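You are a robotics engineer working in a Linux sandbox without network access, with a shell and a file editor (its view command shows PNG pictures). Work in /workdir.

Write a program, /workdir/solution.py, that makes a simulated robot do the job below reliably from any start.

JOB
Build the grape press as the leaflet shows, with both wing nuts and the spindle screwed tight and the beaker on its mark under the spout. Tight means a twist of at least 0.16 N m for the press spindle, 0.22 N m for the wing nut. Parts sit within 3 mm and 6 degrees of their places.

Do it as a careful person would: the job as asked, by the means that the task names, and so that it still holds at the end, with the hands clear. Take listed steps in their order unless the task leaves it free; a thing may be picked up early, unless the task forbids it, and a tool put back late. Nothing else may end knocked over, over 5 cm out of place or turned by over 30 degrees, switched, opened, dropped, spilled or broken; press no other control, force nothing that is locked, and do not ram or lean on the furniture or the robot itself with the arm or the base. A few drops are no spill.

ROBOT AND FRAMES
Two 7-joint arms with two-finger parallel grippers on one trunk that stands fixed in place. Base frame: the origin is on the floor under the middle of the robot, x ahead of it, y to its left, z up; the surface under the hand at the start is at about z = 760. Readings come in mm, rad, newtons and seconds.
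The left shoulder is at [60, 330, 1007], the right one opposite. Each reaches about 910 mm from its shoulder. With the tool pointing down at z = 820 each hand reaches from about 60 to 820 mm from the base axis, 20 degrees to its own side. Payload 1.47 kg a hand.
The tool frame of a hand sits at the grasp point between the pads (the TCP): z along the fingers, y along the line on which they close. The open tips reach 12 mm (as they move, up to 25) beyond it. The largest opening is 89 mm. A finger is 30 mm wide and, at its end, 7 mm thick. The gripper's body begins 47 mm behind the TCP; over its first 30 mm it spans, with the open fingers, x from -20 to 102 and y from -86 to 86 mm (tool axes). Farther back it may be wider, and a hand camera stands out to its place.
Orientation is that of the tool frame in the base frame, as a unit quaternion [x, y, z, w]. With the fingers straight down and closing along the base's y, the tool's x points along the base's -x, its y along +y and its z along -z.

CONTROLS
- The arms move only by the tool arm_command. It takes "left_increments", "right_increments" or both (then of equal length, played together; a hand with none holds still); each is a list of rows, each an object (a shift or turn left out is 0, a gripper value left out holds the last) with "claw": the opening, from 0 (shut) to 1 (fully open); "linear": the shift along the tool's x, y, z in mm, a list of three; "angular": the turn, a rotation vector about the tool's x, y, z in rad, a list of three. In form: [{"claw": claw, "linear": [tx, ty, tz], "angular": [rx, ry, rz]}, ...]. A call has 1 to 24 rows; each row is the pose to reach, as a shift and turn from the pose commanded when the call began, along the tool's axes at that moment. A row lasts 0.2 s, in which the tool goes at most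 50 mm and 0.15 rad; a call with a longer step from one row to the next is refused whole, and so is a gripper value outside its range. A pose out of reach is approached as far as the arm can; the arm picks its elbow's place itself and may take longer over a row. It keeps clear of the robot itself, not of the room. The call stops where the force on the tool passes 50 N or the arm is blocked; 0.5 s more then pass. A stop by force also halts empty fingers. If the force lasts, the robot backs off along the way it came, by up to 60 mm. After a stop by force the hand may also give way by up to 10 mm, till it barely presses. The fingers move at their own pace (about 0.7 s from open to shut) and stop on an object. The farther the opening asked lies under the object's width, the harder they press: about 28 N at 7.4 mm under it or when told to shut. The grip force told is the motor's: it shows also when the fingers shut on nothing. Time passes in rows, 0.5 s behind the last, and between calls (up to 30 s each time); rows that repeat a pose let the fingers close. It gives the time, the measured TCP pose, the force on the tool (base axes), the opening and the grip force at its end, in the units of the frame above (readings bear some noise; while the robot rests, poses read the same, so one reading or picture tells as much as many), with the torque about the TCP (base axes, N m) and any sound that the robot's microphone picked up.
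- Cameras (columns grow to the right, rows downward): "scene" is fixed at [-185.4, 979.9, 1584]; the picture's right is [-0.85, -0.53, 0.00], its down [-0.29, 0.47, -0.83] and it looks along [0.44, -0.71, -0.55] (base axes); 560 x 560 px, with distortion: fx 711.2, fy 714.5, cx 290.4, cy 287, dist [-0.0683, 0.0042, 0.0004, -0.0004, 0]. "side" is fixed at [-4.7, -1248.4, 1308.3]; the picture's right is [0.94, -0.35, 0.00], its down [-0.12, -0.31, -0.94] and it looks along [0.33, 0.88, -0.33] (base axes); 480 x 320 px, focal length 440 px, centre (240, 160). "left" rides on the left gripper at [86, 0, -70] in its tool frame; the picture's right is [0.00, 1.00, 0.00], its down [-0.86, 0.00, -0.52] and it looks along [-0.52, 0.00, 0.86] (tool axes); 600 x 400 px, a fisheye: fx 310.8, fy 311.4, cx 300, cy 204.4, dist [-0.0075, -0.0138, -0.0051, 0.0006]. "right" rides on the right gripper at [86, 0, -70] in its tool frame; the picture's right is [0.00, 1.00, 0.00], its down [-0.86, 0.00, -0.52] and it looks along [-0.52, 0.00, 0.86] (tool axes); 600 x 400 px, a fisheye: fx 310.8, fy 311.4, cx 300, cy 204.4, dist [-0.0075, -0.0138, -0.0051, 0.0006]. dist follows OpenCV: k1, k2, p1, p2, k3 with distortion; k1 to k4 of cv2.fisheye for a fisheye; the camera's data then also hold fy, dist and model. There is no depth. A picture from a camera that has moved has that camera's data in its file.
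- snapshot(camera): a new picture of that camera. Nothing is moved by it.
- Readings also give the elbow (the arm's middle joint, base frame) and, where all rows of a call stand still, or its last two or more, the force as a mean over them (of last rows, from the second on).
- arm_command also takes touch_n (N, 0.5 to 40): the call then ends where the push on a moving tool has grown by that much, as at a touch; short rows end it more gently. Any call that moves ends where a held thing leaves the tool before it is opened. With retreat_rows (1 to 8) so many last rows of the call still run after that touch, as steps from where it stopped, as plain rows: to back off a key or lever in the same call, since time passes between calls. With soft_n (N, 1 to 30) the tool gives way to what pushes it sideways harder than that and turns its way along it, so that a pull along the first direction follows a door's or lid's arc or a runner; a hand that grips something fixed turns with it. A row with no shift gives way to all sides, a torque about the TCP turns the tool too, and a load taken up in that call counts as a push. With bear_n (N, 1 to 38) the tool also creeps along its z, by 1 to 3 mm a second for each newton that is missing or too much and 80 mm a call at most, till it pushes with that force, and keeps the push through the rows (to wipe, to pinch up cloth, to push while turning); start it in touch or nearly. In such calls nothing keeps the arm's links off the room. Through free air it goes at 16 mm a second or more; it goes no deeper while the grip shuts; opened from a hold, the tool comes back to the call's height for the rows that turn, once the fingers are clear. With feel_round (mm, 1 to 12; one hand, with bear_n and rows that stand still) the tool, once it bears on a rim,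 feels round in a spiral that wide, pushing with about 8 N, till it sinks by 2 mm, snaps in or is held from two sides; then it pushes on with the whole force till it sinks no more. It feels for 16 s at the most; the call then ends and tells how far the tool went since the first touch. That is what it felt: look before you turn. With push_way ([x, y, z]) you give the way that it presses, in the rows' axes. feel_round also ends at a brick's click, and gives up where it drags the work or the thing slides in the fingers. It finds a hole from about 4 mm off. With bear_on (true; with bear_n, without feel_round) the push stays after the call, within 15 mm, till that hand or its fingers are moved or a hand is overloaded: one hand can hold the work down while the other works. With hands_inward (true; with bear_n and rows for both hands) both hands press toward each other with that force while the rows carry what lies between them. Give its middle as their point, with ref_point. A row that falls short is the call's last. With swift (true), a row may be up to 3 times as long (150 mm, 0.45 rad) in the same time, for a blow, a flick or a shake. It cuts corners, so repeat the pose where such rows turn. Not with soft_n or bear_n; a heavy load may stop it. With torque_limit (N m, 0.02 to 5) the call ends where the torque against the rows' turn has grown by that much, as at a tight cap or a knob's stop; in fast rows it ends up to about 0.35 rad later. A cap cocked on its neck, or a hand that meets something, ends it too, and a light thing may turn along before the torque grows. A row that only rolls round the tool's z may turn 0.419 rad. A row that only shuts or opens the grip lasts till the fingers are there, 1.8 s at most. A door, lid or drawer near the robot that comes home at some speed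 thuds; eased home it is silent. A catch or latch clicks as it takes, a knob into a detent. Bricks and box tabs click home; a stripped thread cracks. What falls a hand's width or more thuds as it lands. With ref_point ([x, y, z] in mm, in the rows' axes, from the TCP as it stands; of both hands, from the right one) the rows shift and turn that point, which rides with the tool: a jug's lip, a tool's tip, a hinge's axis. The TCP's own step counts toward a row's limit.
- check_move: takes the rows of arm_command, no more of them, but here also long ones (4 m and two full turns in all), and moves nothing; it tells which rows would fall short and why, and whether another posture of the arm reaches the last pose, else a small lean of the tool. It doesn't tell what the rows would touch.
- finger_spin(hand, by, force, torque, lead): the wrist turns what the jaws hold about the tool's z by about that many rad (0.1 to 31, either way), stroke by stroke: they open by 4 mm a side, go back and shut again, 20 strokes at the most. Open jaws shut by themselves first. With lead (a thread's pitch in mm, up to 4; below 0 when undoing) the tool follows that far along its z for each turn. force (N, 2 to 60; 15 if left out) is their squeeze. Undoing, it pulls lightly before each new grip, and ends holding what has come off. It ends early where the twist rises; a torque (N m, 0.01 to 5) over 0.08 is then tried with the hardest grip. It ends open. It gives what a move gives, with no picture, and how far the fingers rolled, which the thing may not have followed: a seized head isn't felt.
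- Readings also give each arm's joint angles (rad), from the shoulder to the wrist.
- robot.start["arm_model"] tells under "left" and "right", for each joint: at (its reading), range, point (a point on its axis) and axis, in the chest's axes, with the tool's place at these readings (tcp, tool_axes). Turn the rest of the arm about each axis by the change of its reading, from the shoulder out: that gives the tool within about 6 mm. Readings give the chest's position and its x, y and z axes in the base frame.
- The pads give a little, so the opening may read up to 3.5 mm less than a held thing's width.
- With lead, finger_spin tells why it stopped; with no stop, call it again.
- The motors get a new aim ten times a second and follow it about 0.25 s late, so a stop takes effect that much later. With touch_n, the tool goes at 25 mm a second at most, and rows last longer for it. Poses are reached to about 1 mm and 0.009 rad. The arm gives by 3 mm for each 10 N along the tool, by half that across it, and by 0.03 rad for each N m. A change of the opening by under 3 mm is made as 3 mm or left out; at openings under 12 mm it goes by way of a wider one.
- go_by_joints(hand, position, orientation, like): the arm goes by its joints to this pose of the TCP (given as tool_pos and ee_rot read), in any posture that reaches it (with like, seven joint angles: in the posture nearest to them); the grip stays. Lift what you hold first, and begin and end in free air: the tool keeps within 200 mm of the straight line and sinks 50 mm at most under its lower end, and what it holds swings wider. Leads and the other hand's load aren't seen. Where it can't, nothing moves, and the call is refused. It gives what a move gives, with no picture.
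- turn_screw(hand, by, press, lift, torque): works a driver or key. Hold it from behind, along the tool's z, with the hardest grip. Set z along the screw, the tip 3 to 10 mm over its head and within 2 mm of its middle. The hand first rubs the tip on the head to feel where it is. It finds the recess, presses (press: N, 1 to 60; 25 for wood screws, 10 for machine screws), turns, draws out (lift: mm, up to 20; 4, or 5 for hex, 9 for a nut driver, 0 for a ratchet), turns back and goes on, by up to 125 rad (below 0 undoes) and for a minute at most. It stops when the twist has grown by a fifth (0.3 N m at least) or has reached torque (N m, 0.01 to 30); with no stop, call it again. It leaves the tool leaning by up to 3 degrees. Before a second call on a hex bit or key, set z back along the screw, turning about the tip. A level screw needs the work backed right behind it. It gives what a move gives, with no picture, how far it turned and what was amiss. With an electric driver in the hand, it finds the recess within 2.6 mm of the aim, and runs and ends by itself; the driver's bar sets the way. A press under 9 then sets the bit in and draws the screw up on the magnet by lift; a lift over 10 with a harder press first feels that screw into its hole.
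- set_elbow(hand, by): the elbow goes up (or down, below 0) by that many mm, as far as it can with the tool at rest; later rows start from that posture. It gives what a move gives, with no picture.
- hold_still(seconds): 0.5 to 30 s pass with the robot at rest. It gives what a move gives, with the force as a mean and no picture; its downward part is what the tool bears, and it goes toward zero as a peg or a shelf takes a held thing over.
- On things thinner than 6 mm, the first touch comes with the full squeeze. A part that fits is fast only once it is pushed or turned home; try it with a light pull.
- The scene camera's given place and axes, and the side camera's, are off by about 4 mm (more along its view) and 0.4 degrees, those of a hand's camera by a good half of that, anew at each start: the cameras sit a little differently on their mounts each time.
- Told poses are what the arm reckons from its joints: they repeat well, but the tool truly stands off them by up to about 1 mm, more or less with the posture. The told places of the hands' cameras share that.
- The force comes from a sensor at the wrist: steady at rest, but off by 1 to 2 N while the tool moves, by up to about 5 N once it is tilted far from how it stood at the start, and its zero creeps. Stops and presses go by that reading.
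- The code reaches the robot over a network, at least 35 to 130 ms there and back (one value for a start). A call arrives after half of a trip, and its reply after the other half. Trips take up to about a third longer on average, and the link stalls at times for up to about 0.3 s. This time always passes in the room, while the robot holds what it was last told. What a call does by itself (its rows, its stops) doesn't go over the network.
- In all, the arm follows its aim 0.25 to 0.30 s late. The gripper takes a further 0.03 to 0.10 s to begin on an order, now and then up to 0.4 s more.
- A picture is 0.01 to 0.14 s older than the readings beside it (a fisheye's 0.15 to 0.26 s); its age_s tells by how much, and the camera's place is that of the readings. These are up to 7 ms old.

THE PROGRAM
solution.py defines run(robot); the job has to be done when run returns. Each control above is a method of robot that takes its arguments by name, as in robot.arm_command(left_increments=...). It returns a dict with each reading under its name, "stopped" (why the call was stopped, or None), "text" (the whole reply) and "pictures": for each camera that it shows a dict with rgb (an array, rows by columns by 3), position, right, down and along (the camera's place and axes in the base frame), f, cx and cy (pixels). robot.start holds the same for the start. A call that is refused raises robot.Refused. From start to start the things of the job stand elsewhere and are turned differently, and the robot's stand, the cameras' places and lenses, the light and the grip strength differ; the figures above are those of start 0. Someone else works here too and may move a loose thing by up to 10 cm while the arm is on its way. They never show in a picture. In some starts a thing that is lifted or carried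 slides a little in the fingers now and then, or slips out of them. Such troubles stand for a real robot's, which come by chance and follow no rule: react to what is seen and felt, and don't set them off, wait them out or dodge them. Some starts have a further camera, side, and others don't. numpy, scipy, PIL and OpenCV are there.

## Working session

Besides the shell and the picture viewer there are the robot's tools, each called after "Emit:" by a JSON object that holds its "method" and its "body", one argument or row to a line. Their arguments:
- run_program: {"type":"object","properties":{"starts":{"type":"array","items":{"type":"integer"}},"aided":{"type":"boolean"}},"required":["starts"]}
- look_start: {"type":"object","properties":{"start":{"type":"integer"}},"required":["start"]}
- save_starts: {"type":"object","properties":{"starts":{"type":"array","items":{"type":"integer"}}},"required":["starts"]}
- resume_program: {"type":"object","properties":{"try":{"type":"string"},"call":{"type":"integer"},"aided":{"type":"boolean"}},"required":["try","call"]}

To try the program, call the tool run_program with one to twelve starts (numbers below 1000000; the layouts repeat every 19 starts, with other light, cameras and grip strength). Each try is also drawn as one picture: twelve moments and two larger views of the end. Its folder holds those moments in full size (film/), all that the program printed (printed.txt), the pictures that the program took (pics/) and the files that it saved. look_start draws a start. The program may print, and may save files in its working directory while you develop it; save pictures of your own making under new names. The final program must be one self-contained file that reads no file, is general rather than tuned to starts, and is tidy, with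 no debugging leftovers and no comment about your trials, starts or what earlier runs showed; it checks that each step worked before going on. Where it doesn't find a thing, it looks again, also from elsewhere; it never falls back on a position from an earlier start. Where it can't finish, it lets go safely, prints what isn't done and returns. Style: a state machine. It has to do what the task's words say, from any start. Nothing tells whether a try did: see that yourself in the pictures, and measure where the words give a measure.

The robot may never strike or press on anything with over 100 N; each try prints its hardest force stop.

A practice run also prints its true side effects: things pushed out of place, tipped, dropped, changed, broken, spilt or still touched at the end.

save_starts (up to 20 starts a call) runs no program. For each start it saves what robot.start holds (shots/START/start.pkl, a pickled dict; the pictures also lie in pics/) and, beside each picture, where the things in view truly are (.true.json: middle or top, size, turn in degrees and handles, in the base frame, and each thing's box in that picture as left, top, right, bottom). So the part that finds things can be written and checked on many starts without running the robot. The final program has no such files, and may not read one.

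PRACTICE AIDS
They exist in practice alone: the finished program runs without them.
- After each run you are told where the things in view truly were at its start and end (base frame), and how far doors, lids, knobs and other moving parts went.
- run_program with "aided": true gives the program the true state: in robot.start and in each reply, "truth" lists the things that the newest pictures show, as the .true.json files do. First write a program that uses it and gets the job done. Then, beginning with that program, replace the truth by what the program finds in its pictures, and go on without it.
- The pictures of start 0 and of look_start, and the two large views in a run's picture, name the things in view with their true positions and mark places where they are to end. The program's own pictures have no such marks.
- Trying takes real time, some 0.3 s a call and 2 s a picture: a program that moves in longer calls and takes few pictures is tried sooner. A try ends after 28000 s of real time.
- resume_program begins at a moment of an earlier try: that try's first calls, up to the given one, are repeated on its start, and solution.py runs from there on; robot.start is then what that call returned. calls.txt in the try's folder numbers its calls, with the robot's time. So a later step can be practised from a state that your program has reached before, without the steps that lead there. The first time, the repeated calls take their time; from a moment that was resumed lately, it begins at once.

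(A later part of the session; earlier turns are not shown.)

```bash
cd /workdir; ls runs | tail -15; cat runs/042_start161/printed.txt; ls runs/042_start161; ls runs/042_start161/pics | wc -l; cat /tmp/m036.py; wc -l src/*.py solution.py
```

```text
039_start151
040_start154
041_start154
042_start155
042_start156
042_start157
042_start158
042_start159
042_start160
042_start161
042_start162
042_start163
042_start164
042_start165
042_start170
stave, find_press: the press base is nowhere to be seen
top ring, check: it does not sit right
wing nut, find: it is nowhere to be seen
wing nut, find: it is nowhere to be seen
wing nut, recover: the press is nowhere to be seen
wing nut, find: it is nowhere to be seen
Not done: wing nut, spindle, beaker
calls.txt
film
film.png
pics
printed.txt
solution.py
202
import math,numpy as np
# base(x,y,yaw), staves mean given by list, plunger, yoke, hoop, ring, beaker
R={
143:((446,-164,-89),[(420,-164),(431,-131),(458,-110),(493,-109),(521,-130),(431,-197),(460,-217),(494,-216),(522,-195),(532,-162)],(476,-164),(476,-164),(477,-163),(477,-164),(359,-165)),
144:((523,-120,-90),[(498,-120),(508,-87),(536,-68),(571,-68),(599,-88),(508,-153),(536,-174),(571,-174),(598,-154),(609,-120)],(553,-122),(554,-121),(554,-120),(553,-122),(435,-119)),
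145:((480,-205,-92),[(454,-205),(466,-172),(494,-153),(529,-154),(557,-175),(464,-238),(491,-259),(526,-260),(554,-240),(566,-208)],(510,-205),(511,-207),(510,-206),(511,-208),(392,-203)),
146:((424,-120,-90),[(398,-119),(409,-87),(437,-67),(472,-66),(499,-87),(409,-153),(436,-173),(471,-173),(499,-152),(510,-120)],(454,-120),(454,-119),(453,-120),(455,-121),(336,-119)),
147:((417,-80,-87),[(392,-82),(401,-48),(428,-26),(462,-24),(491,-43),(404,-113),(433,-132),(468,-130),(494,-109),(503,-75)],(447,-79),(448,-79),(448,-79),(448,-78),(331,-84)),
148:((524,-123,-82),[(499,-127),(504,-93),(529,-69),(563,-63),(594,-79),(513,-157),(544,-174),(578,-169),(603,-145),(609,-110)],(553,-120),(554,-118),(554,-118),(555,-118),(438,-135)),
149:((418,-24,-87),[(392,-25),(402,8),(428,30),(462,32),(491,13),(404,-58),(433,-76),(468,-74),(495,-53),(504,-19)],(449,-23),(448,-22),(448,-22),(449,-24),(330,-28)),
150:((563,-112,-90),[(537,-112),(548,-79),(576,-59),(610,-59),(638,-79),(548,-145),(576,-165),(610,-165),(638,-145),(649,-112)],(594,-112),(593,-111),(593,-111),(594,-113),(475,-112)),
151:((459,-239,-91),[(434,-239),(445,-206),(473,-186),(507,-186),(536,-208),(444,-272),(471,-292),(506,-293),(534,-274),(546,-241)],(490,-239),(490,-240),(490,-240),(491,-241),(372,-237)),
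152:((385,-21,-97),[(359,-18),(374,13),(404,30),(438,25),(464,1),(365,-52),(391,-75),(424,-80),(455,-64),(470,-32)],(414,-26),(415,-25),(414,-26),(415,-23),(298,-10)),
153:((465,-131,-88),[(439,-132),(449,-99),(476,-78),(511,-77),(540,-96),(451,-165),(480,-185),(514,-183),(541,-162),(551,-129)],(495,-132),(494,-131),(496,-130),(496,-132),(377,-134)),
154:((416,-73,-94),[(390,-71),(403,-39),(433,-21),(466,-23),(493,-45),(399,-104),(425,-127),(460,-129),(489,-111),(502,-78)],(446,-75),(446,-75),(448,-74),(446,-76),(329,-67)),
}
for s,(b,st,pl,yk,hp,rg,bk) in R.items():
    st=np.array(st,float); c=st.mean(0); ang=np.radians([180,144,108,72,36,-144,-108,-72,-36,0])
    z=((st-c)@(1,1j)*np.exp(-1j*ang)).mean(); a=np.angle(z); u=np.array([math.cos(a),math.sin(a)])
    w=np.abs((st-c)@(1,1j)-56*np.exp(1j*(ang+a))).max()
    print(s,'yaw %.1f'%(np.degrees(a)-90),'staves %.1f'%w,*['%s %.1f'%(n,math.dist(p,c)) for n,p in (('plunger',pl),('yoke',yk),('hoop',hp),('ring',rg))],'beaker %.1f'%math.dist(bk,c-118*u))
   280 src/a_geom.py
   293 src/b_see.py
   220 src/c_kit.py
    92 src/c_spot.py
   169 src/d_reach.py
   109 src/e_arm.py
   197 src/f_scene.py
   346 src/g_plan.py
    64 src/h_steps.py
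   162 src/i_pilot.py
   517 src/j_job.py
  2449 solution.py
  4898 total
```

```bash
cd /workdir; cat src/j_job.py
```

```text
# ---------------------------------------------------------------- the job

ALL_ROUND = (0.55, 0.3, 0.15, 0.5)
TWO_SIDES = (0.25, 0.25)
CLOSE_UP = (0.35, 0.45, 0.3)
FEELERS = np.array([(0, 0), (1, 0), (-1, 0), (0, 1), (0, -1), (2, 0), (-2, 0), *grid((-1.4, 1.4), (-1.4, 1.4))])
SETBACKS = 13


class Job:
    """The state machine: each state is a method that does its work and gives the next state."""

    def __init__(self, robot):
        self.robot = robot
        self.right, self.left = self.arms = [Arm(robot, 'right'), Arm(robot, 'left')]
        self.scene = Scene([arm.chain.shoulder for arm in self.arms])
        self.pilot = Pilot(self.arms, self.scene)
        self.todo, self.press_in_doubt, self.dropped, self.turnovers = list(STEPS), False, False, 0
        self.arm = self.right
        self.thing = self.carry = self.stroke = self.hold = self.goal = self.near = None
        self.opening, self.setbacks, self.shoves, self.failed, self.bumped = OPEN, 0, 0, [], False

    def run(self, state=None):
        state = state or self.find_press
        while state:
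            try:
                state = state()
            except (Trouble, self.robot.Refused) as trouble:
                print(f'{self.step.kind.name}, {state.__name__}: {trouble}')
                state = self.after_trouble(state)

    def after_trouble(self, state):
        self.setbacks += 1
        if state == self.give_up:
            return self.report
        if self.setbacks > SETBACKS:
            return self.give_up
        return state if state in (self.find_press, self.survey_mat, self.survey_rack) else self.recover

    def count_setback(self, complaint):
        self.setbacks += 1
        if self.setbacks > SETBACKS:
            raise Trouble(complaint)

    @property
    def step(self):
        return self.todo[0]

    @property
    def press(self):
        return self.scene.one(PRESS).T

    # -- finding things

    def locate(self, kind, arm, centre, half, distance, views=()):
        """Finds one of the big things near a place, looking from more and more sides. Gives the pictures."""
        views = list(views)
        for aside in (np.zeros(3), *circle(half, 0, 4)):
            if self.scene.one(kind) or (views and self.scene.search(kind, views, centre, half, count=3)):
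                return views
            views = views[-2:] + self.pilot.look_at(centre + aside, distance, TWO_SIDES, arm)
        raise Trouble(f'the {kind.name} is nowhere to be seen')

    def calibrate(self, arm):
        """Puts a hand camera's mount right, and the press's pose with it."""
        arm.camera = Camera(STEADY)
        views = self.pilot.look_at(apply(self.press, (0, 0, PLATE)), 280, ALL_ROUND, arm)
        fit = self.scene.fit_press(views, self.press, 5, camera=arm.camera)
        if len(views) < 3 or fit.match < 0.7 - 0.04 * self.setbacks:
            arm.camera = Camera()
            raise Trouble(f'the {arm.name} camera has no clear view of the press')
        self.scene.move_press(fit.T)

    def survey(self, tray, arm, side, kinds, small, nooks):
        """Finds a tray beside the press and the parts on it; small ones from close by."""
        views = self.locate(tray, arm, self.press[:3, 3] + (-35, 290 * side, BOARD), 130, 330)
        T = self.scene.one(tray).T
        if tray is RACK:
            self.scene.find_staves(views)
        for kind in kinds:
            self.scene.search(kind, views, T[:3, 3], 230, self.missing(kind))
        for nook in nooks:
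            views += self.pilot.look_at(apply(T, nook), 230, (0.35, 0.35), arm)
        self.scene.search(small, views, apply(T, np.mean(nooks, 0)), 170, self.missing(small), count=4 * len(nooks))

    def missing(self, kind):
        return sum(step.kind is kind for step in self.todo if step is not TRIAL) - len(self.scene.loose(kind))

    def inspect(self, kind, point):
        """Pictures of a place from close by. What they show in a new place nearby is followed there."""
        top = self.scene.room(fenced=False).ground(point[None, :2], 900)[0]
        views = self.pilot.look_at(np.array([*point[:2], max(point[2], top)]), 200 + kind.radius, CLOSE_UP)
        for thing in self.scene.review(views) if len(views) > 1 else ():
            fit = self.scene.search_closely(thing.kind, views, thing.centre, 90)
            self.scene.note(thing.kind, (self.scene.settled(thing.kind, fit) or fit).T if fit else thing.T)
        return views

    def confirm(self, kind, views, poses):
        """Notes and gives a part if the pictures show it in one of some poses."""
        poses = [T for T in poses if self.scene.is_new(kind, T)]
        if not poses or not kind.shown_by(fit := self.scene.recognise(kind, views, poses, (3, 3, 3, 0.1, 0.1, 0.1))):
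            return None
        if kind.lugs or not self.step.fits(inv(self.press) @ fit.T):
            fit = self.scene.settled(kind, fit) or fit
        return self.scene.note(kind, fit.T)

    def second_look(self, kind, T):
        """Notes and gives a part if new pictures, too, show it in a pose or close to it."""
        views = self.inspect(kind, point := apply(T, kind.middle))
        if thing := self.confirm(kind, views, [T]):
            return thing
        fit = self.scene.search_closely(kind, views, point, 35)
        return fit and self.confirm(kind, views, [fit.T])

    def seek(self, kind, near, likely):
        """Looks for a part: in some likely poses, round a place, then all over the work table."""
        tiles = apply(self.press, grid((-110, 70), span(540, 180), [BOARD]))
        for tile in (near, *sorted(tiles, key=lambda tile: math.dist(tile, near))):
            views = self.inspect(kind, tile)
            if self.missing(kind) < 1:
                return self.scene.loose(kind)[-1]
            thing = self.confirm(kind, views, [T for T in likely if math.dist(T[:2, 3], tile[:2]) < 130])
            if not thing and (fit := self.scene.search_closely(kind, views, tile, 140)):
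                thing = self.second_look(kind, fit.T)
            if thing:
                return thing
        return None

    def find_press(self):
        self.scene.things.clear()
        views = self.locate(PRESS, self.right, np.array([520, -100, TABLE]), 250, 440)
        self.locate(LEAFLET, self.right, self.press[:3, 3] + (240, -50, TABLE), 130, 440, views)
        for arm in self.arms[::-1]:
            self.calibrate(arm)
        return self.survey_mat

    def survey_mat(self):
        self.survey(MAT, self.right, -1, (RING, HOOP, BEAKER), NUT, [(-100, -130, BOARD), (20, -130, BOARD)])
        return self.survey_rack

    def survey_rack(self):
        self.survey(RACK, self.left, 1, (YOKE, PLUNGER), SPINDLE, [BLOCK - 20 * EZ])
        return self.next_step

    # -- from one step to the next

    def next_step(self):
        self.thing, self.carry, self.setbacks, self.shoves, self.failed = None, None, 0, 0, []
        self.bumped = self.dropped = False
        self.near = (self.scene.one(MAT if self.step.kind in (HOOP, RING, NUT, BEAKER) else RACK)).centre
        return self.find if self.missing(self.step.kind) > 0 else self.plan

    def step_done(self):
        self.todo.pop(0)
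        return self.next_step if self.todo else self.finish

    def find(self):
        """Forgets where the part was and looks for it anew."""
        likely = self.step.seatings(self.press) if self.carry else []
        likely += [holder.poses[0] for holder in holders(self.step.kind, self.scene.one(RACK).T)]
        if self.thing in self.scene.things:
            self.scene.things.remove(self.thing)
            likely.append(self.thing.T)
        last, self.thing = self.thing, self.seek(self.step.kind, self.near, likely)
        if self.thing is None:
            if self.scene.loose(self.step.kind):
                return self.plan
            self.setbacks += 3
            raise Trouble('it is nowhere to be seen')
        if self.step.kind is YOKE:
            self.tell_top(last)
        return self.seated if self.step is not TRIAL and self.step.fits(inv(self.press) @ self.thing.T) else self.plan

    def tell_top(self, last):
        """The yoke's top faces as it last did. If it has tumbled, it is taken to face up until that is tried."""
        yoke, top = self.thing, last.T[:3, 2] if last else EZ
        tumbled = self.dropped or yoke.centre[2] < self.near[2] - 25 or abs(yoke.T[:3, 2] @ top) < 0.5
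        if yoke.T[:3, 2] @ (EZ if tumbled else top) < 0:
            yoke.move(yoke.T @ flips(18)[1])
        if tumbled and TRIAL not in self.todo:
            self.todo.insert(1, TRIAL)

    def plan(self):
        """Chooses a part, an arm and a grip; where the part lies too cramped for a good one, a shove."""
        loose = sorted(self.scene.loose(self.step.kind), key=lambda thing: math.dist(thing.centre, self.press[:3, 3]))
        things, place = [self.thing] if self.thing else loose, self.step.place(self.press)
        carry = self.bumped and best_carry(self.arms, self.scene, things, place, 2.5, self.failed)
        carry = carry or best_carry(self.arms, self.scene, things, place, 0.3, self.failed)
        self.thing = carry.thing if carry else things[0]
        self.near = self.thing.centre
        if (not carry or carry.grip.risk) and self.shoves < 2:
            self.stroke = Planner(self.arms, self.scene, self.thing, 0.3).shove(self.scene.table_edge())
            if self.stroke:
                return self.shove
        makeshifts = [lambda: rough_carry(self.arms, self.scene, self.thing, 0.3, self.failed),
                      lambda: best_carry(self.arms, self.scene, [self.thing], place, -1.5, self.failed),
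                      lambda: rough_carry(self.arms, self.scene, self.thing, -1.5, self.failed)]
        for makeshift in np.roll(makeshifts, -(len(self.failed) // 2)):
            carry = carry or makeshift()
        if not carry:
            raise Trouble('no grip fits in')
        self.carry, self.arm = carry, carry.arm
        return self.approach

    def shove(self):
        self.shoves += 1
        self.arm, q, (high, start, *_, end, away), bear = self.stroke
        self.pilot.travel(self.arm, high, q)
        self.arm.jaws(0)
        self.arm.glide(shifted(start, 30 * EZ), touch_n=8)
        self.arm.trim()
        self.arm.feel(start, 3)
        push = {'bear_n': bear} if bear else {'touch_n': 8}
        self.arm.glide(shifted(end, EZ * (self.arm.aim[2, 3] - start[2, 3] + 0.5)), pace=4, **push)
        self.arm.glide(away)
        self.near = self.near + (end - start)[:3, 3] * 0.7
        return self.find

    # -- taking a part to its place

    def approach(self):
        """Brings the open hand over the part and makes sure that the part is still there."""
        carry, thing = self.carry, self.thing
        self.opening = carry.grip.width + SLACK
        self.failed.append((self.arm, carry.approach[0]))
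        self.pilot.travel(self.arm, carry.approach[-1], carry.q_pick, self.opening)
        fit = self.scene.recognise(thing.kind, [self.arm.look()], [thing.T], (2, 2, 0.4, 1e-3, 1e-3, 1e-3), thing)
        if fit.match < 0.4 or apart(fit.T, thing.T)[0] > 4.5:
            raise Trouble('it is not where it was')
        thing.move(fit.T)
        return self.grasp

    def grasp(self):
        arm, grip = self.arm, self.carry.grip
        tool = self.thing.T @ grip.T
        arm.glide(tool @ pose((0, 0, -32)), touch_n=8)
        arm.trim()
        idle = arm.force
        free = arm.feel(tool, 5)
        self.bumped = apply(inv(arm.T), tool[:3, 3])[2] > grip.spare
        if self.bumped:
            raise Trouble('the fingers met something')
        if free and self.scene.room(self.thing).hand_clearance(shifted(tool, -2 * EZ), self.opening, 0) < 0:
            arm.feel(shifted(tool, -3 * EZ), 2.5)
        arm.jaws(0)
        if not self.grips():
            raise Trouble('the fingers did not take it')
        self.hold = shifted(inv(grip.T), apply(inv(arm.T), tool[:3, 3]) * (1, 0, 1))
        aside = (self.carry.lift[0] - self.carry.approach[0])[:3, 3]
        free = arm.glide(shifted(arm.aim, aside), shifted(arm.aim, aside + 20 * EZ), touch_n=10)
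        self.make_sure_of_hold()
        if not free or idle[2] - arm.force[2] > self.thing.kind.weight + 1.5:
            raise Trouble('it is caught on something')
        return self.transport

    def grips(self):
        return self.carry.grip.least < self.arm.gap < self.carry.grip.width + 3

    def make_sure_of_hold(self):
        if not self.grips():
            raise Trouble('it has left the fingers')

    def transport(self):
        self.pilot.travel(self.arm, self.carry.lower[-1], self.carry.q_place, None, self.thing, self.hold)
        return self.align

    def align(self):
        """Sees, in one picture, how the part sits in the fingers and where the press stands."""
        arm, thing, carry = self.arm, self.thing, self.carry
        self.make_sure_of_hold()
        view = arm.look()
        fit = fit_in_hand(thing.kind, self.hold, view)
        hold = inv(view.tool) @ fit.T
        slid, swung = apart(inv(hold) @ pose(12 * EZ), inv(self.hold) @ pose(12 * EZ))
        if fit.match > 0.25 and swung < 0.35:
            self.hold = hold
        if carry.place.final and (self.hold is not hold or slid > 8):
            raise Trouble('it has shifted in the fingers')
        self.goal = carry.goal
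        thing.move(view.tool @ self.hold)
        if carry.place.final:
            seat = inv(self.press) @ carry.goal
            self.track_press([view])
            self.goal = self.press @ seat
        return self.seat

    def seat(self):
        """Lowers the part into its place. Where it lands on a rim, tries aside: first the way it may have swung."""
        arm, place = self.arm, self.carry.place
        tool = self.goal @ inv(self.hold)
        arm.glide(shifted(tool, place.aside + EZ * (arm.aim[2, 3] - tool[2, 3])))
        above = place.entry + 5
        across = unit(tool[:3, 1] * (1, 1, 0))
        for aside in FEELERS[:None if place.entry else 1] @ (np.cross(across, EZ), across) * self.thing.kind.play:
            ways = [place.aside + EZ * above, place.aside + 1.5 * EZ, 4 * EZ] if place.aside.any() else [EZ * above]
            if arm.glide(*[shifted(tool, aside + way) for way in ways], touch_n=6):
                arm.trim()
            height = self.push_down(tool[2, 3], self.step.push if place.final else 5)
            self.make_sure_of_hold()
            if height < (min(0.7 * place.entry, 12) or 12):
                return self.try_thread if place.final and self.step is TRIAL else self.release
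            above = max(above, height + 4)
            arm.shift(EZ * (above - height), touch_n=20)
        raise Trouble('it does not go in')

    def push_down(self, bottom, force):
        """Pushes the held part down as long as it sinks. Gives how high it stays over its place."""
        arm, before = self.arm, np.inf
        while 1.0 < (height := arm.T[2, 3] - bottom) < before - 0.7:
            if before < np.inf:
                arm.aim = pose(arm.T[:3, 3], arm.aim[:3, :3])
            arm.feel(shifted(arm.aim, EZ * (bottom - 2.5 - arm.aim[2, 3])), force, 16)
            before = height
        return height

    def try_thread(self):
        """Feels whether the yoke's thread stops the spindle, and puts that back. If not, the yoke is upside down."""
        start = (self.goal @ inv(self.hold))[2, 3]
        self.arm.feel(shifted(self.arm.aim, EZ * (start - 9 - self.arm.aim[2, 3])), 5, 16)
        self.make_sure_of_hold()
        stopped = self.arm.T[2, 3] > start - 5
        self.thing.move(self.carry.lift[0] @ self.hold)
        self.free_hand()
        return self.step_done if stopped else self.turn_over

    def turn_over(self):
        yoke = next(thing for thing in self.scene.things if thing.kind is YOKE)
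        yoke.seat, self.turnovers = None, self.turnovers + 1
        yoke.move(yoke.T @ flips(18)[1])
        self.todo.insert(0, next(step for step in STEPS if step.kind is YOKE))
        return self.next_step if self.turnovers <= 3 else self.finish

    def release(self):
        self.thing.move(self.arm.T @ self.hold)
        self.near = self.thing.centre
        self.let_go(math.dist(self.carry.leave[0][:3, 3], self.carry.leave[-1][:3, 3]))
        if not self.carry.place.final:
            self.failed = []
            self.count_setback('it does not come into a good grip')
            return self.find
        return self.check

    def let_go(self, back=50):
        self.hold = None
        self.arm.jaws(max(self.opening, self.arm.gap))
        self.arm.glide(self.arm.aim @ pose((0, 0, -back)), pace=20)

    def check(self):
        """Looks whether the part sits in its place."""
        thing, views = self.thing, [self.arm.look()]
        for last in (False, True):
            self.track_press(views)
            fit = self.scene.recognise(thing.kind, views, [thing.T], (1.5, 1.5, 1.5, 0.03, 0.03, 0.1), thing)
            if fit.match > 0.4 and self.step.fits(inv(self.press) @ fit.T):
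                thing.move(fit.T)
                return self.seated
            views = last or self.pilot.look_at(thing.centre, 240, CLOSE_UP, self.arm)
        raise Trouble('it does not sit right')

    def track_press(self, views):
        """Follows the small shifts of the press."""
        fit = self.scene.fit_press(views, self.press, 2, self.thing)
        self.press_in_doubt = fit.match < 0.3
        if self.press_in_doubt:
            raise Trouble('the press is not where it was')
        self.scene.move_press(fit.T)

    def seated(self):
        thing, step = self.thing, self.step
        thing.seat = step.nearest(inv(self.press) @ thing.T)
        thing.move(self.press @ thing.seat)
        return self.take_head if step.thread else self.step_done

    # -- screwing

    def take_head(self):
        """Brings the open hand down round the head of a nut or of the spindle."""
        thing, thread = self.thing, self.step.thread
        grip = downward((0, 0, thread.tips + finger_tip(thread.width)), 0)
        options = [(abs(arm.chain.roll(q) + 1.6) + 3 * arm.chain.strain(q) + (arm is not self.arm), arm, spin @ grip, q)
                   for arm in self.arms for spin in spins(round(2 * math.pi / thread.period))
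                   for q in arm.chain.postures(thing.T @ pose(55 * EZ) @ spin @ grip)]
        if not options:
            raise Trouble('its head is out of reach')
        _, arm, grip, q = min(options, key=lambda option: option[0])
        self.arm, self.opening = arm, thread.sweep
        self.pilot.travel(arm, thing.T @ pose(55 * EZ) @ grip, q, self.opening)
        view = arm.look()
        self.track_press([view])
        fit = self.scene.refit(thing, [view], (0.4, 0.4, 1, 0.01, 0.01, 0.1), 4, 3, 2, 2)
        if fit.match < 0.35:
            raise Trouble('its head is not where it was')
        tool = flat(*fit.T[:3, 3], yaw_of(fit.T)) @ grip
        arm.glide(shifted(tool, 30 * EZ))
        arm.trim()
        if not arm.feel(tool, 5):
            raise Trouble('the fingers met something')
        self.goal = shifted(tool, EZ * (self.step.seat[2, 3] - thread.sink - fit.T[2, 3]))
        return self.screw

    def screw(self):
        """Turns the head stroke by stroke, following the thread down, till the twist rises."""
        arm, thread = self.arm, self.step.thread
        tool, home = arm.aim, self.goal[2, 3]
        left = 2 * math.pi * ((tool[2, 3] - home) / thread.pitch + 3)
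        end = thread.period * math.floor(5 / thread.period) / 2
        while left > 0:
            self.shut_on_head()
            stroke = end - arm.roll
            rolls = np.linspace(0, stroke, math.ceil(stroke / 0.22) + 1)[1:]
            sinks = np.minimum(rolls * thread.pitch / (2 * math.pi), tool[2, 3] - home)
            poses = [tool @ pose(EZ * (sink + 1), rot(EZ * roll)) for roll, sink in zip(rolls, sinks)]
            if not arm.play(poses, torque_limit=0.13):
                arm.aim = flat(*tool[:2, 3], arm.T[2, 3], yaw_of(arm.aim) - yaw_of(tool)) @ pose(matrix=tool[:3, :3])
                return self.tighten
            left -= stroke
            tool = self.roll_back(poses[-1] @ pose(-EZ), 2 * end)
        raise Trouble('the thread does not take')

    def shut_on_head(self):
        self.arm.jaws(0)
        if abs(self.arm.gap - self.step.thread.width) > 4:
            raise Trouble('the fingers did not take its head')

    def roll_back(self, tool, angle):
        """Opens the fingers and turns them back round the head. Gives the tool's new pose."""
        self.arm.play([tool], self.opening)
        rolls = np.linspace(0, angle, math.ceil(angle / 0.4) + 1)[1:]
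        if not self.arm.play([tool @ turn(-EZ * roll) for roll in rolls]):
            raise Trouble('the fingers met something')
        return self.arm.aim

    def tighten(self):
        """Turns on in small steps till the twist is well over what is asked."""
        arm, thread = self.arm, self.step.thread
        self.roll_back(arm.aim, thread.period * max(0, math.ceil((arm.roll - 1) / thread.period)))
        arm.rest()
        idle, twists = arm.moment[2], [0, 0]
        self.shut_on_head()
        while np.mean(twists[-3:]) < thread.twist and twists[-1] < 1.7 * thread.twist:
            if arm.roll > 2.8:
                return self.screw_on
            arm.play([arm.aim @ turn(EZ * (0.05 if twists[-1] < 0.6 * thread.twist else 0.02))] * 3)
            twists.append(arm.moment[2] - idle)
        self.let_go(55)
        return self.check_home

    def screw_on(self):
        self.count_setback('it does not get tight')
        self.roll_back(self.arm.aim, math.pi)
        return self.screw

    def check_home(self):
        """Looks whether the tight part is all the way down."""
        thing, step, views = self.thing, self.step, [self.arm.look()]
        self.track_press(views)
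        give = (0.4, 0.4, 2, 0.01, 0.01, 0.15)
        fit = self.scene.recognise(thing.kind, views, step.seatings(self.press), give, thing)
        if fit.match < 0.35 or fit.T[2, 3] > step.seat[2, 3] - step.thread.sink + 2.5:
            raise Trouble('it is tight before it is down')
        thing.seat = step.nearest(inv(self.press) @ fit.T)
        thing.move(self.press @ thing.seat)
        return self.step_done

    # -- when something goes wrong, and the end

    def recover(self):
        """Frees the hand, then takes a new look at the press and the part."""
        self.free_hand()
        if self.press_in_doubt or self.setbacks % 3 == 0:
            self.find_press_again()
        return self.find

    def find_press_again(self):
        views = self.pilot.look_at(apply(self.press, (0, 0, 850)), 340, CLOSE_UP)
        if len(views) < 2 or (fit := self.scene.search_press(views, self.thing)).match < 0.45:
            raise Trouble('the press is nowhere to be seen')
        self.scene.move_press(fit.T)
        self.press_in_doubt = False

    def free_hand(self):
        """Puts a held part back where it was taken from, and draws the hand away."""
        arm, carry = self.arm, self.carry
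        if self.hold is not None and self.grips():
            at_goal = apart(arm.aim, carry.lower[0])[0] < apart(arm.aim, carry.lift[0])[0]
            if at_goal and arm.aim[2, 3] < carry.lower[-1][2, 3]:
                arm.shift(EZ * (carry.lower[-1][2, 3] - arm.aim[2, 3]), touch_n=20)
            if math.dist(arm.aim[:2, 3], carry.lift[0][:2, 3]) > 8:
                self.pilot.travel(arm, carry.lift[-1], carry.q_pick, None, self.thing, self.hold)
            arm.feel(carry.lift[0], 6, 30)
        if self.hold is not None and not self.grips():
            self.near, self.dropped = np.array([*arm.T[:2, 3], BOARD]), True
        cramped = self.scene.room().clearance(placed(load_balls(arm.gap), arm.T), BERTH) < BERTH
        if cramped or self.hold is not None:
            self.let_go(50 if cramped or self.grips() else 0)

    def give_up(self):
        self.free_hand()
        return self.finish

    def finish(self):
        for arm in self.arms:
            with contextlib.suppress(Trouble, self.robot.Refused):
                self.pilot.park(arm)
        return self.report

    def report(self):
        if self.todo:
            print('Not done:', ', '.join(step.kind.name for step in self.todo if step is not TRIAL))
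        else:
            print('The grape press is built.')


def run(robot):
    Job(robot).run()
```

View /workdir/runs/042_start161/film.png

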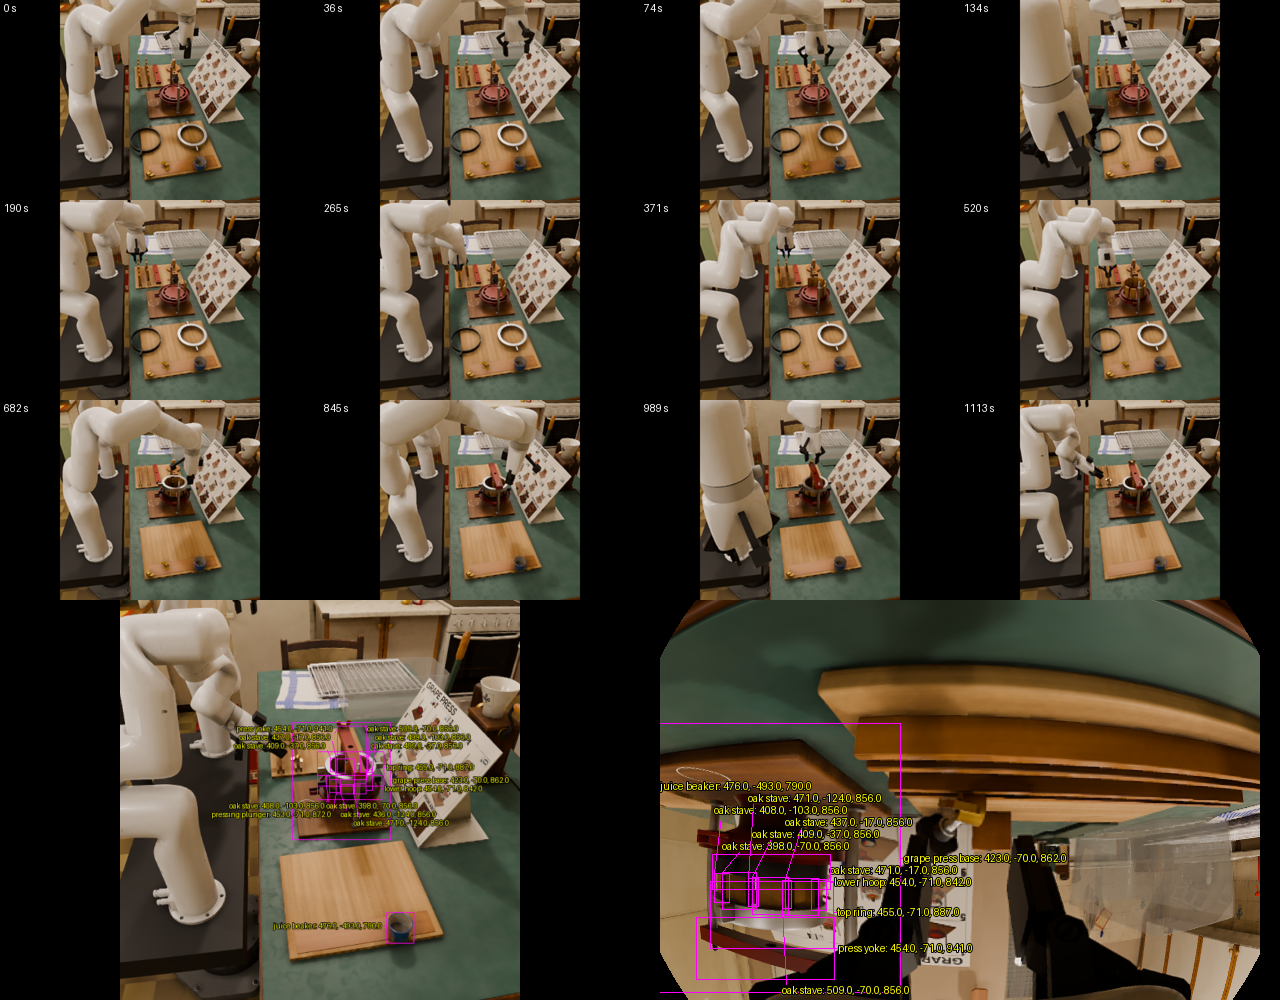

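```bash
cd /workdir; wc -l runs/042_start161/calls.txt; tail -130 runs/042_start161/calls.txt | cut -c1-220
```

```text
638 runs/042_start161/calls.txt
509 870.8 s go_by_joints
510 871.9 s hold_still
511 872.0 s snapshot
512 875.4 s go_by_joints
513 876.5 s hold_still
514 876.6 s snapshot
515 886.4 s go_by_joints
516 888.0 s arm_command
517 889.1 s hold_still
518 889.2 s snapshot
519 891.8 s arm_command
520 892.7 s arm_command
521 895.2 s arm_command
522 896.8 s arm_command
523 898.5 s arm_command
524 905.0 s arm_command
525 907.4 s arm_command
526 908.7 s go_by_joints
527 909.8 s hold_still
528 909.9 s snapshot
529 911.1 s arm_command
530 912.5 s arm_command
531 913.3 s arm_command
532 915.6 s arm_command
533 917.1 s arm_command
534 918.5 s arm_command
535 919.6 s hold_still
536 919.7 s snapshot
537 921.1 s arm_command
538 924.0 s go_by_joints
539 927.0 s go_by_joints
540 929.6 s go_by_joints
541 932.3 s go_by_joints
542 934.2 s arm_command
543 935.3 s hold_still
544 935.4 s snapshot
545 936.4 s arm_command
546 937.4 s arm_command
547 939.8 s arm_command
548 941.1 s arm_command
549 944.8 s arm_command
550 945.6 s arm_command
551 947.9 s arm_command
552 949.1 s arm_command
553 952.8 s arm_command
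554 954.2 s arm_command
555 956.4 s arm_command
556 957.7 s arm_command
557 961.3 s arm_command
558 962.7 s arm_command
559 965.0 s arm_command
560 966.2 s arm_command
561 970.3 s arm_command
562 971.7 s arm_command
563 973.9 s arm_command
564 975.2 s arm_command
565 978.9 s arm_command
566 980.2 s arm_command
567 982.6 s arm_command
568 983.9 s arm_command
569 987.9 s arm_command
570 989.3 s arm_command
571 991.7 s arm_command
572 993.1 s arm_command
573 997.2 s arm_command
574 998.6 s arm_command
575 1000.9 s arm_command
576 1002.1 s arm_command
577 1007.0 s arm_command
578 1008.4 s arm_command
579 1010.6 s arm_command
580 1011.9 s arm_command
581 1016.7 s arm_command
582 1018.1 s arm_command
583 1020.4 s arm_command
584 1021.6 s arm_command
585 1026.1 s arm_command
586 1027.1 s arm_command
587 1029.3 s arm_command
588 1030.6 s arm_command
589 1035.4 s arm_command
590 1036.8 s arm_command
591 1039.1 s arm_command
592 1040.6 s arm_command
593 1044.2 s arm_command
594 1045.6 s arm_command
595 1047.9 s arm_command
596 1049.1 s arm_command
597 1051.0 s arm_command
598 1052.2 s arm_command
599 1053.3 s hold_still
600 1054.6 s arm_command
601 1055.8 s arm_command
602 1057.1 s arm_command
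603 1058.3 s arm_command
604 1059.6 s arm_command
605 1060.8 s arm_command
606 1062.1 s arm_command
607 1063.3 s arm_command
608 1064.6 s arm_command
609 1065.9 s arm_command
610 1067.1 s arm_command
611 1068.6 s arm_command
612 1069.8 s arm_command
613 1071.0 s hold_still
614 1071.1 s snapshot
615 1077.6 s go_by_joints
616 1080.1 s go_by_joints
617 1082.3 s go_by_joints
618 1084.2 s arm_command
619 1085.3 s hold_still
620 1085.4 s snapshot
621 1086.6 s arm_command
622 1087.5 s arm_command
623 1089.9 s arm_command
624 1091.2 s arm_command
625 1092.2 s arm_command
626 1093.9 s arm_command
627 1095.4 s arm_command
628 1097.6 s go_by_joints
629 1100.4 s go_by_joints
630 1103.6 s arm_command
631 1104.7 s hold_still
632 1104.8 s snapshot
633 1106.4 s arm_command
634 1108.1 s arm_command
635 1109.0 s arm_command
636 1110.7 s arm_command
637 1111.8 s arm_command
638 1113.0 s arm_command
```

```bash
cd /workdir; cat src/i_pilot.py src/e_arm.py; ls runs/042_start161/pics | tail -40; ls runs/042_start161/film
```

```text
# ---------------------------------------------------------------- through free air

CRUISE = TABLE + 110
LOW = BOARD + 45
BERTH = 12.0


def eye_pose(point, distance, heading, slant):
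    """The tool pose whose camera faces a point from the side of a heading, slant off the vertical."""
    T = downward((0, 0, 0), heading, slant - math.asin(-MOUNT[0, 2]))
    eye = T @ MOUNT
    return shifted(T, point - distance * eye[:3, 2] - eye[:3, 3])


class Pilot:
    """Takes one arm at a time through free air, while the other is parked."""

    def __init__(self, arms, scene):
        self.arms, self.scene, self.active = arms, scene, list(arms)
        self.phase = 0.0

    @staticmethod
    def ascent(arm, T, q, balls):
        """Tool poses and postures over a pose, from cruising height up."""
        stops, least = [], max(0, CRUISE - placed(balls, T)[:, 2].min())
        for rise in least + np.arange(0, 260, 50):
            high = shifted(T, rise * EZ)
            q = arm.chain.solve(high, q, stiff=40)
            if q is None or (rise > least and arm.chain.strain(q) > 1.1):
                break
            stops.append((high, q))
        return stops

    @staticmethod
    def clear(arm, start, end, balls, room):
        """Whether an arm can swing from one posture to another."""
        for q in np.linspace(start, end, 3 + int(np.abs(end - start) @ (16, 16, 12, 14, 8, 8, 4)))[1:-1]:
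            hand = placed(balls, arm.chain.pose(q))
            if hand[:, 2].min() < CRUISE - 25 or room.clearance(hand, BERTH) < BERTH:
                return False
            if not arm.chain.clear(q, balls, room, BERTH):
                return False
        return True

    def route(self, arm, T, q, balls, room):
        """The tool poses and postures between which an arm swings on its way to a pose."""
        ups, downs = self.ascent(arm, arm.aim, arm.q, balls) or [(arm.aim, arm.q)], self.ascent(arm, T, q, balls)
        for i, j in sorted(itertools.product(range(len(ups)), range(len(downs))), key=sum):
            if self.clear(arm, ups[i][1], downs[j][1], balls, room):
                return [ups[i], downs[j]]
        for (_, start), (_, end) in zip(ups[-1:], downs[-1:]):
            for shoulder, elbow in ((-0.4, 1.9), (-0.1, 1.2), (-0.7, 1.6)):
                via = (start + end) / 2
                via[[1, 3]] = shoulder, elbow
                if self.clear(arm, start, via, balls, room) and self.clear(arm, via, end, balls, room):
                    return [ups[-1], (arm.chain.pose(via), via), downs[-1]]
        raise Trouble('there is no free way for the arm')

    @staticmethod
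    def skim(poses, balls, room):
        """Some tool poses, each just so high that the load passes over the things, with even slopes between."""
        heights = []
        for T in poses:
            hand = placed(balls, T)
            rises = LOW - hand[:, 2].min() + np.arange(0, 330, 15)
            free = (rise for rise in rises if room.clearance(hand + (0, 0, rise, 0), FREE) >= FREE)
            heights.append(T[2, 3] + next(free, rises[-1]))
        steps = np.arange(len(poses))
        heights = (heights - 50 * np.maximum(0, np.abs(steps - steps[:, None]) - 1)).max(1)
        return [shifted(T, EZ * (height - T[2, 3])) for T, height in zip(poses, heights)]

    def low_way(self, arm, T, q, balls, room):
        """Tool poses that carry a part low to a pose, round the front of the press rather than over it; or None."""
        count = 3 + int(max(math.dist(arm.aim[:2, 3], T[:2, 3]) / 28, np.abs(q - arm.q).max() / 0.1))
        turns = [arm.aim, *map(arm.chain.pose, np.linspace(arm.q, q, count)[1:-1]), T]
        line, tray = np.linspace(arm.aim[:3, 3], T[:3, 3], count), self.scene.one(MAT).T
        aside = np.maximum(0, apply(inv(tray), line)[:, 0] + 125) * np.sin(np.linspace(0, math.pi, count)) ** 0.6
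        ways = []
        for bulge in (0, 0.5, 1):
            poses = [pose(at, turned[:3, :3]) for at, turned in zip(line - np.outer(bulge * aside, tray[:3, 0]), turns)]
            way = [arm.aim, *self.skim(poses, balls, room), T]
            points = np.array([step[:3, 3] for step in way])
            ways.append((np.linalg.norm(np.diff(points, axis=0), axis=1) @ (points[1:, 2] - BOARD), way[1:]))
        for _, way in sorted(ways, key=lambda pair: pair[0]):
            path = arm.chain.follow(way, arm.q)
            if path and np.abs(path[-1] - q).max() < 0.7 and all(arm.chain.clear(q, balls, room, BERTH) for q in path):
                if all(room.clearance(placed(balls, step), BERTH) >= BERTH for step in way):
                    return way
        return None

    def travel(self, arm, T, q, gap=None, held=None, hold=None):
        """Goes to a tool pose in free air; gap is the opening wanted there."""
        self.park(next(other for other in self.arms if other is not arm))
        self.active = [arm]
        self.fly(arm, T, q, gap, held, hold)

    def fly(self, arm, T, q, gap=None, held=None, hold=None):
        balls, room = load_balls(arm.gap, held and held.kind, hold), self.scene.room(held)
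        if held and (way := self.low_way(arm, T, q, balls, room)):
            arrived = arm.glide(*way, pace=36) and (np.abs(arm.q - q).max() < 0.25 or arm.swing(q, T))
        else:
            arrived = self.take_route(arm, self.route(arm, T, q, balls, room), T, gap)
        if not arrived or apart(arm.T, T)[0] > 8:
            raise Trouble(f'the {arm.name} arm was stopped on its way')

    @staticmethod
    def take_route(arm, route, T, gap):
        """Rises to a route, swings along it and sinks to a pose. Tells whether nothing stopped the arm."""
        (first, start), *stops = route
        moving = apart(first, arm.aim)[0] < 1 or arm.glide(first)
        for stop, end in stops:
            pieces = 1 + int(np.abs(end - start)[:6].max() / 1.3)
            for k in range(1, pieces + 1):
                moving = moving and arm.swing(start + (end - start) * k / pieces, stop if k == pieces else None)
            start = end
        if apart(T, stops[-1][0])[0] > 1 or (gap and abs(gap - arm.gap) > 2):
            moving = moving and arm.glide(T, gap=gap)
        return moving

    def park(self, arm):
        if arm in self.active:
            self.fly(arm, arm.chain.pose(arm.chain.parking), arm.chain.parking)
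            self.active.remove(arm)

    def outlooks(self, arm, point, distance, slants):
        """For each slant, a pose and posture from which an arm's camera sees a point; as unlike as may be."""
        room, balls = self.scene.room(), load_balls(OPEN)
        blockers = [body for body in self.scene.bodies() if body.distance(point) > 15]
        chosen, bearings, headings = [], [], list(self.phase + np.arange(12) * math.pi / 6)
        for slant in slants:
            options = []
            for heading in headings:
                T = eye_pose(point, distance, heading, slant)
                eye, hand = (T @ MOUNT)[:3, 3], placed(balls, T)
                if room.clearance(hand, FREE) < FREE or any(body.hides(point[None], eye)[0] for body in blockers):
                    continue
                for q in arm.chain.postures(T)[:1]:
                    if arm.chain.clear(q, balls, room, FREE):
                        novelty = min([abs(wrap(heading - other)) for other in bearings], default=2)
                        effort = arm.chain.strain(q) ** 2 + 0.1 * abs(q[4]) + 0.02 * abs(q[6] - arm.q[6])
                        options.append((effort - min(novelty, 2), heading, T, q))
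            if options:
                _, heading, T, q = min(options, key=lambda option: option[0])
                headings.remove(heading), bearings.append(heading), chosen.append((T, q))
        return sorted(chosen, key=lambda outlook: outlook[1][6], reverse=bool(arm.q[6] > 0))

    def look_at(self, point, distance, slants, arm=None):
        """Pictures of a point from several sides, never twice from the same places."""
        self.phase += 0.2
        best = []
        for each in [arm] if arm else sorted(self.arms, key=lambda each: each not in self.active):
            for far in (distance, distance + 60, distance + 130):
                if len(best) < len(slants) and len(outlooks := self.outlooks(each, point, far, slants)) > len(best):
                    arm, best = each, outlooks
        views = []
        for T, q in best:
            with contextlib.suppress(Trouble):
                self.travel(arm, T, q, OPEN)
                views.append(arm.look())
        return views


# ---------------------------------------------------------------- moving

OPEN = 89.0


class Trouble(Exception):
    """A step did not work; the state machine decides what to do about it."""


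class Arm:
    def __init__(self, robot, name):
        self.robot, self.name = robot, name
        chest = pose(robot.start['chest position'], np.array(robot.start['chest axes']).T)
        self.chain = Chain(robot.start['arm_model'][name], chest)
        self.camera = Camera()
        self.take(robot.start, True)

    def take(self, reply, lost_aim=False):
        """Takes in the readings of a reply."""
        def get(key):
            return np.array(reply[f'{self.name}_{key}'], float)
        self.T = pose(get('tool_pos'), Rotation.from_quat(get('ee_rot')).as_matrix())
        self.q, self.force, self.moment = get('joint angles'), get('force'), get('moment')
        self.gap, self.stopped = float(get('finger_gap')), reply['stopped']
        if lost_aim or apart(self.T, self.aim)[0] > 8:
            self.aim = self.T

    @property
    def roll(self):
        return self.chain.roll(self.q)

    def play(self, poses, gap=None, **options):
        """Goes through tool poses, one a row. Tells whether it came to the end without a stop."""
        for first in range(0, len(poses), 24):
            rows, back, way = [], inv(self.aim), [self.aim, *poses[first:first + 24]]
            for T in way[1:]:
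                rows.append({'linear': (back @ T)[:3, 3].tolist(), 'angular': rotvec(back @ T).tolist()})
                if gap is not None:
                    rows[-1]['claw'] = min(1.0, max(0.0, gap / OPEN))
            reply = self.robot.arm_command(**{f'{self.name}_increments': rows}, **options)
            self.aim = way[-1]
            self.take(reply)
            if self.stopped:
                self.aim = self.T if 'torque_limit' in options else self.nearest_on(way)
                return False
        return True

    def nearest_on(self, way):
        """Where the commanded pose lies after a stop: on the way, as far along as the tool got."""
        def off(T):
            far, angle = apart(T, self.T)
            return far + 60 * angle
        rows = sorted(zip(way, way[1:]), key=lambda ends: off(ends[0]) + off(ends[1]) - apart(*ends)[0])
        best = min((between(*ends, share) for ends in rows[:2] for share in np.linspace(0, 1, 31)), key=off)
        return best if off(best) < 5 else self.T

    def glide(self, *targets, gap=None, pace=30.0, rest=0, **options):
        """Goes along straight lines, pace mm a row."""
        poses, start = [], self.aim
        for T in targets:
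            far, angle = apart(start, T)
            n = math.ceil(max(far / pace, angle / min(0.12, pace / 150), 1e-6))
            poses += [between(start, T, (i + 1) / n) for i in range(n)]
            start = T
        return self.play(poses + [start] * rest, gap, **options)

    def shift(self, by, **options):
        return self.glide(shifted(self.aim, by), **options)

    def feel(self, target, force, slow=8.0):
        """Goes to a pose, the last stretch slowly, or up to a touch. Tells whether the way was free."""
        far = max(apart(self.aim, target)[0], 0.1)
        shares = [*np.arange(20, far - slow, 20) / far, *np.arange(max(far - slow, 1), far, 2) / far, 1]
        return self.play([between(self.aim, target, share) for share in shares], touch_n=force)

    def trim(self):
        """Takes up what the tool lacks of its aim."""
        target, (far, angle) = self.aim, apart(self.T, self.aim)
        if far > 0.35 or angle > 0.004:
            self.aim = self.T
            self.glide(target)

    def jaws(self, gap):
        return self.play([self.aim], gap)

    def swing(self, q, T=None, splits=2):
        """Goes by the joints to a posture; in halves, and at last in rows, where the robot sees no way."""
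        T = self.chain.pose(q) if T is None else T
        try:
            reply = self.robot.go_by_joints(hand=self.name, position=T[:3, 3].tolist(), like=q.tolist(),
                                            orientation=Rotation.from_matrix(T[:3, :3]).as_quat().tolist())
        except self.robot.Refused:
            if not splits:
                return self.glide(T)
            return self.swing((self.q + q) / 2, None, splits - 1) and self.swing(q, T, splits - 1)
        self.aim = T
        self.take(reply)
        return not self.stopped

    def rest(self, seconds=0.5):
        self.take(self.robot.hold_still(seconds=seconds))

    def look(self):
        self.rest()
        picture = self.robot.snapshot(camera=self.name)['pictures'][self.name]
        told = frame(picture['position'], picture['along'], picture['right']) @ inv(MOUNT)
        return View(picture, self.camera, pose(self.T[:3, 3], told[:3, :3]), self.gap)
476_left.json
476_left.png
484_left.json
484_left.png
489_left.json
489_left.png
497_left.json
497_left.png
506_left.json
506_left.png
513_right.json
513_right.png
522_right.json
522_right.png
530_right.json
530_right.png
536_right.json
536_right.png
549_right.json
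549_right.png
561_right.json
561_right.png
564_right.json
564_right.png
567_right.json
567_right.png
571_right.json
571_right.png
582_right.json
582_right.png
590_right.json
590_right.png
598_left.json
598_left.png
671_left.json
671_left.png
677_right.json
677_right.png
690_right.json
690_right.png
00_0s.png
01_36s.png
02_74s.png
03_134s.png
04_190s.png
05_265s.png
06_371s.png
07_520s.png
08_682s.png
09_845s.png
10_989s.png
11_1113s.png
```

```bash
cd /workdir; cat dev/cs.py; ls runs/042_start161/pics/*.png | wc -l; ls runs/042_start161/pics/*.png | xargs -n1 basename | tr '\n' ' '; python3 dev/cs.py 042_start161 89:101:1 3
```

```text
# cs.py RUN first last step [cols] : contact sheet of a run's hand pictures
import sys,glob,cv2,json,numpy as np,os
run=glob.glob(f'/workdir/runs/{sys.argv[1]}*')[0]; fs=sorted(glob.glob(run+'/pics/*.png'),key=lambda f:int(os.path.basename(f).split('_')[0]))
fs=[f for f in fs if not os.path.basename(f).startswith('000')]
if len(sys.argv)==2: print(len(fs),' '.join(os.path.basename(f)[:-4] for f in fs)); sys.exit()
idx=[int(x) for x in sys.argv[2].split(',')] if ',' in sys.argv[2] else range(*map(int,sys.argv[2].split(':')))
cols=int(sys.argv[3]) if len(sys.argv)>3 else 5; w=1800//cols; ims=[]
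for i in idx:
    if i>=len(fs): break
    im=cv2.imread(fs[i]); im=(255*(im/255.)**0.75).astype(np.uint8); im=cv2.resize(im,(w,w*2//3),interpolation=cv2.INTER_AREA if w<600 else cv2.INTER_CUBIC)
    cv2.putText(im,f'{i} {os.path.basename(fs[i])[:-4]}',(4,16),0,0.55,(255,255,255),2); ims.append(im)
while len(ims)%cols: ims.append(ims[0]*0)
cv2.imwrite('/workdir/pics/a.png',np.vstack([np.hstack(ims[i:i+cols]) for i in range(0,len(ims),cols)]))
101
000_left.png 000_right.png 000_scene.png 000_side.png 007_right.png 011_right.png 015_right.png 019_right.png 023_right.png 026_right.png 030_right.png 034_right.png 041_left.png 045_left.png 049_left.png 052_left.png 060_right.png 064_right.png 067_right.png 071_right.png 074_right.png 078_right.png 082_right.png 086_right.png 089_right.png 093_right.png 099_left.png 103_left.png 107_left.png 110_left.png 120_right.png 128_right.png 136_right.png 142_right.png 150_right.png 159_right.png 165_right.png 175_right.png 184_right.png 189_right.png 198_right.png 209_right.png 215_right.png 225_right.png 233_right.png 239_right.png 248_right.png 255_right.png 260_right.png 271_right.png 279_right.png 285_right.png 293_right.png 302_right.png 306_right.png 315_right.png 323_right.png 328_right.png 338_right.png 350_right.png 353_right.png 356_right.png 361_right.png 370_right.png 379_right.png 387_left.png 396_left.png 404_left.png 408_left.png 411_left.png 414_left.png 420_right.png 432_right.png 441_right.png 445_right.png 448_right.png 451_right.png 454_right.png 457_right.png 460_right.png 468_left.png 476_left.png 484_left.png 489_left.png 497_left.png 506_left.png 513_right.png 522_right.png 530_right.png 536_right.png 549_right.png 561_right.png 564_right.png 567_right.png 571_right.png 582_right.png 590_right.png 598_left.png 671_left.png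 677_right.png 690_right.png 
```

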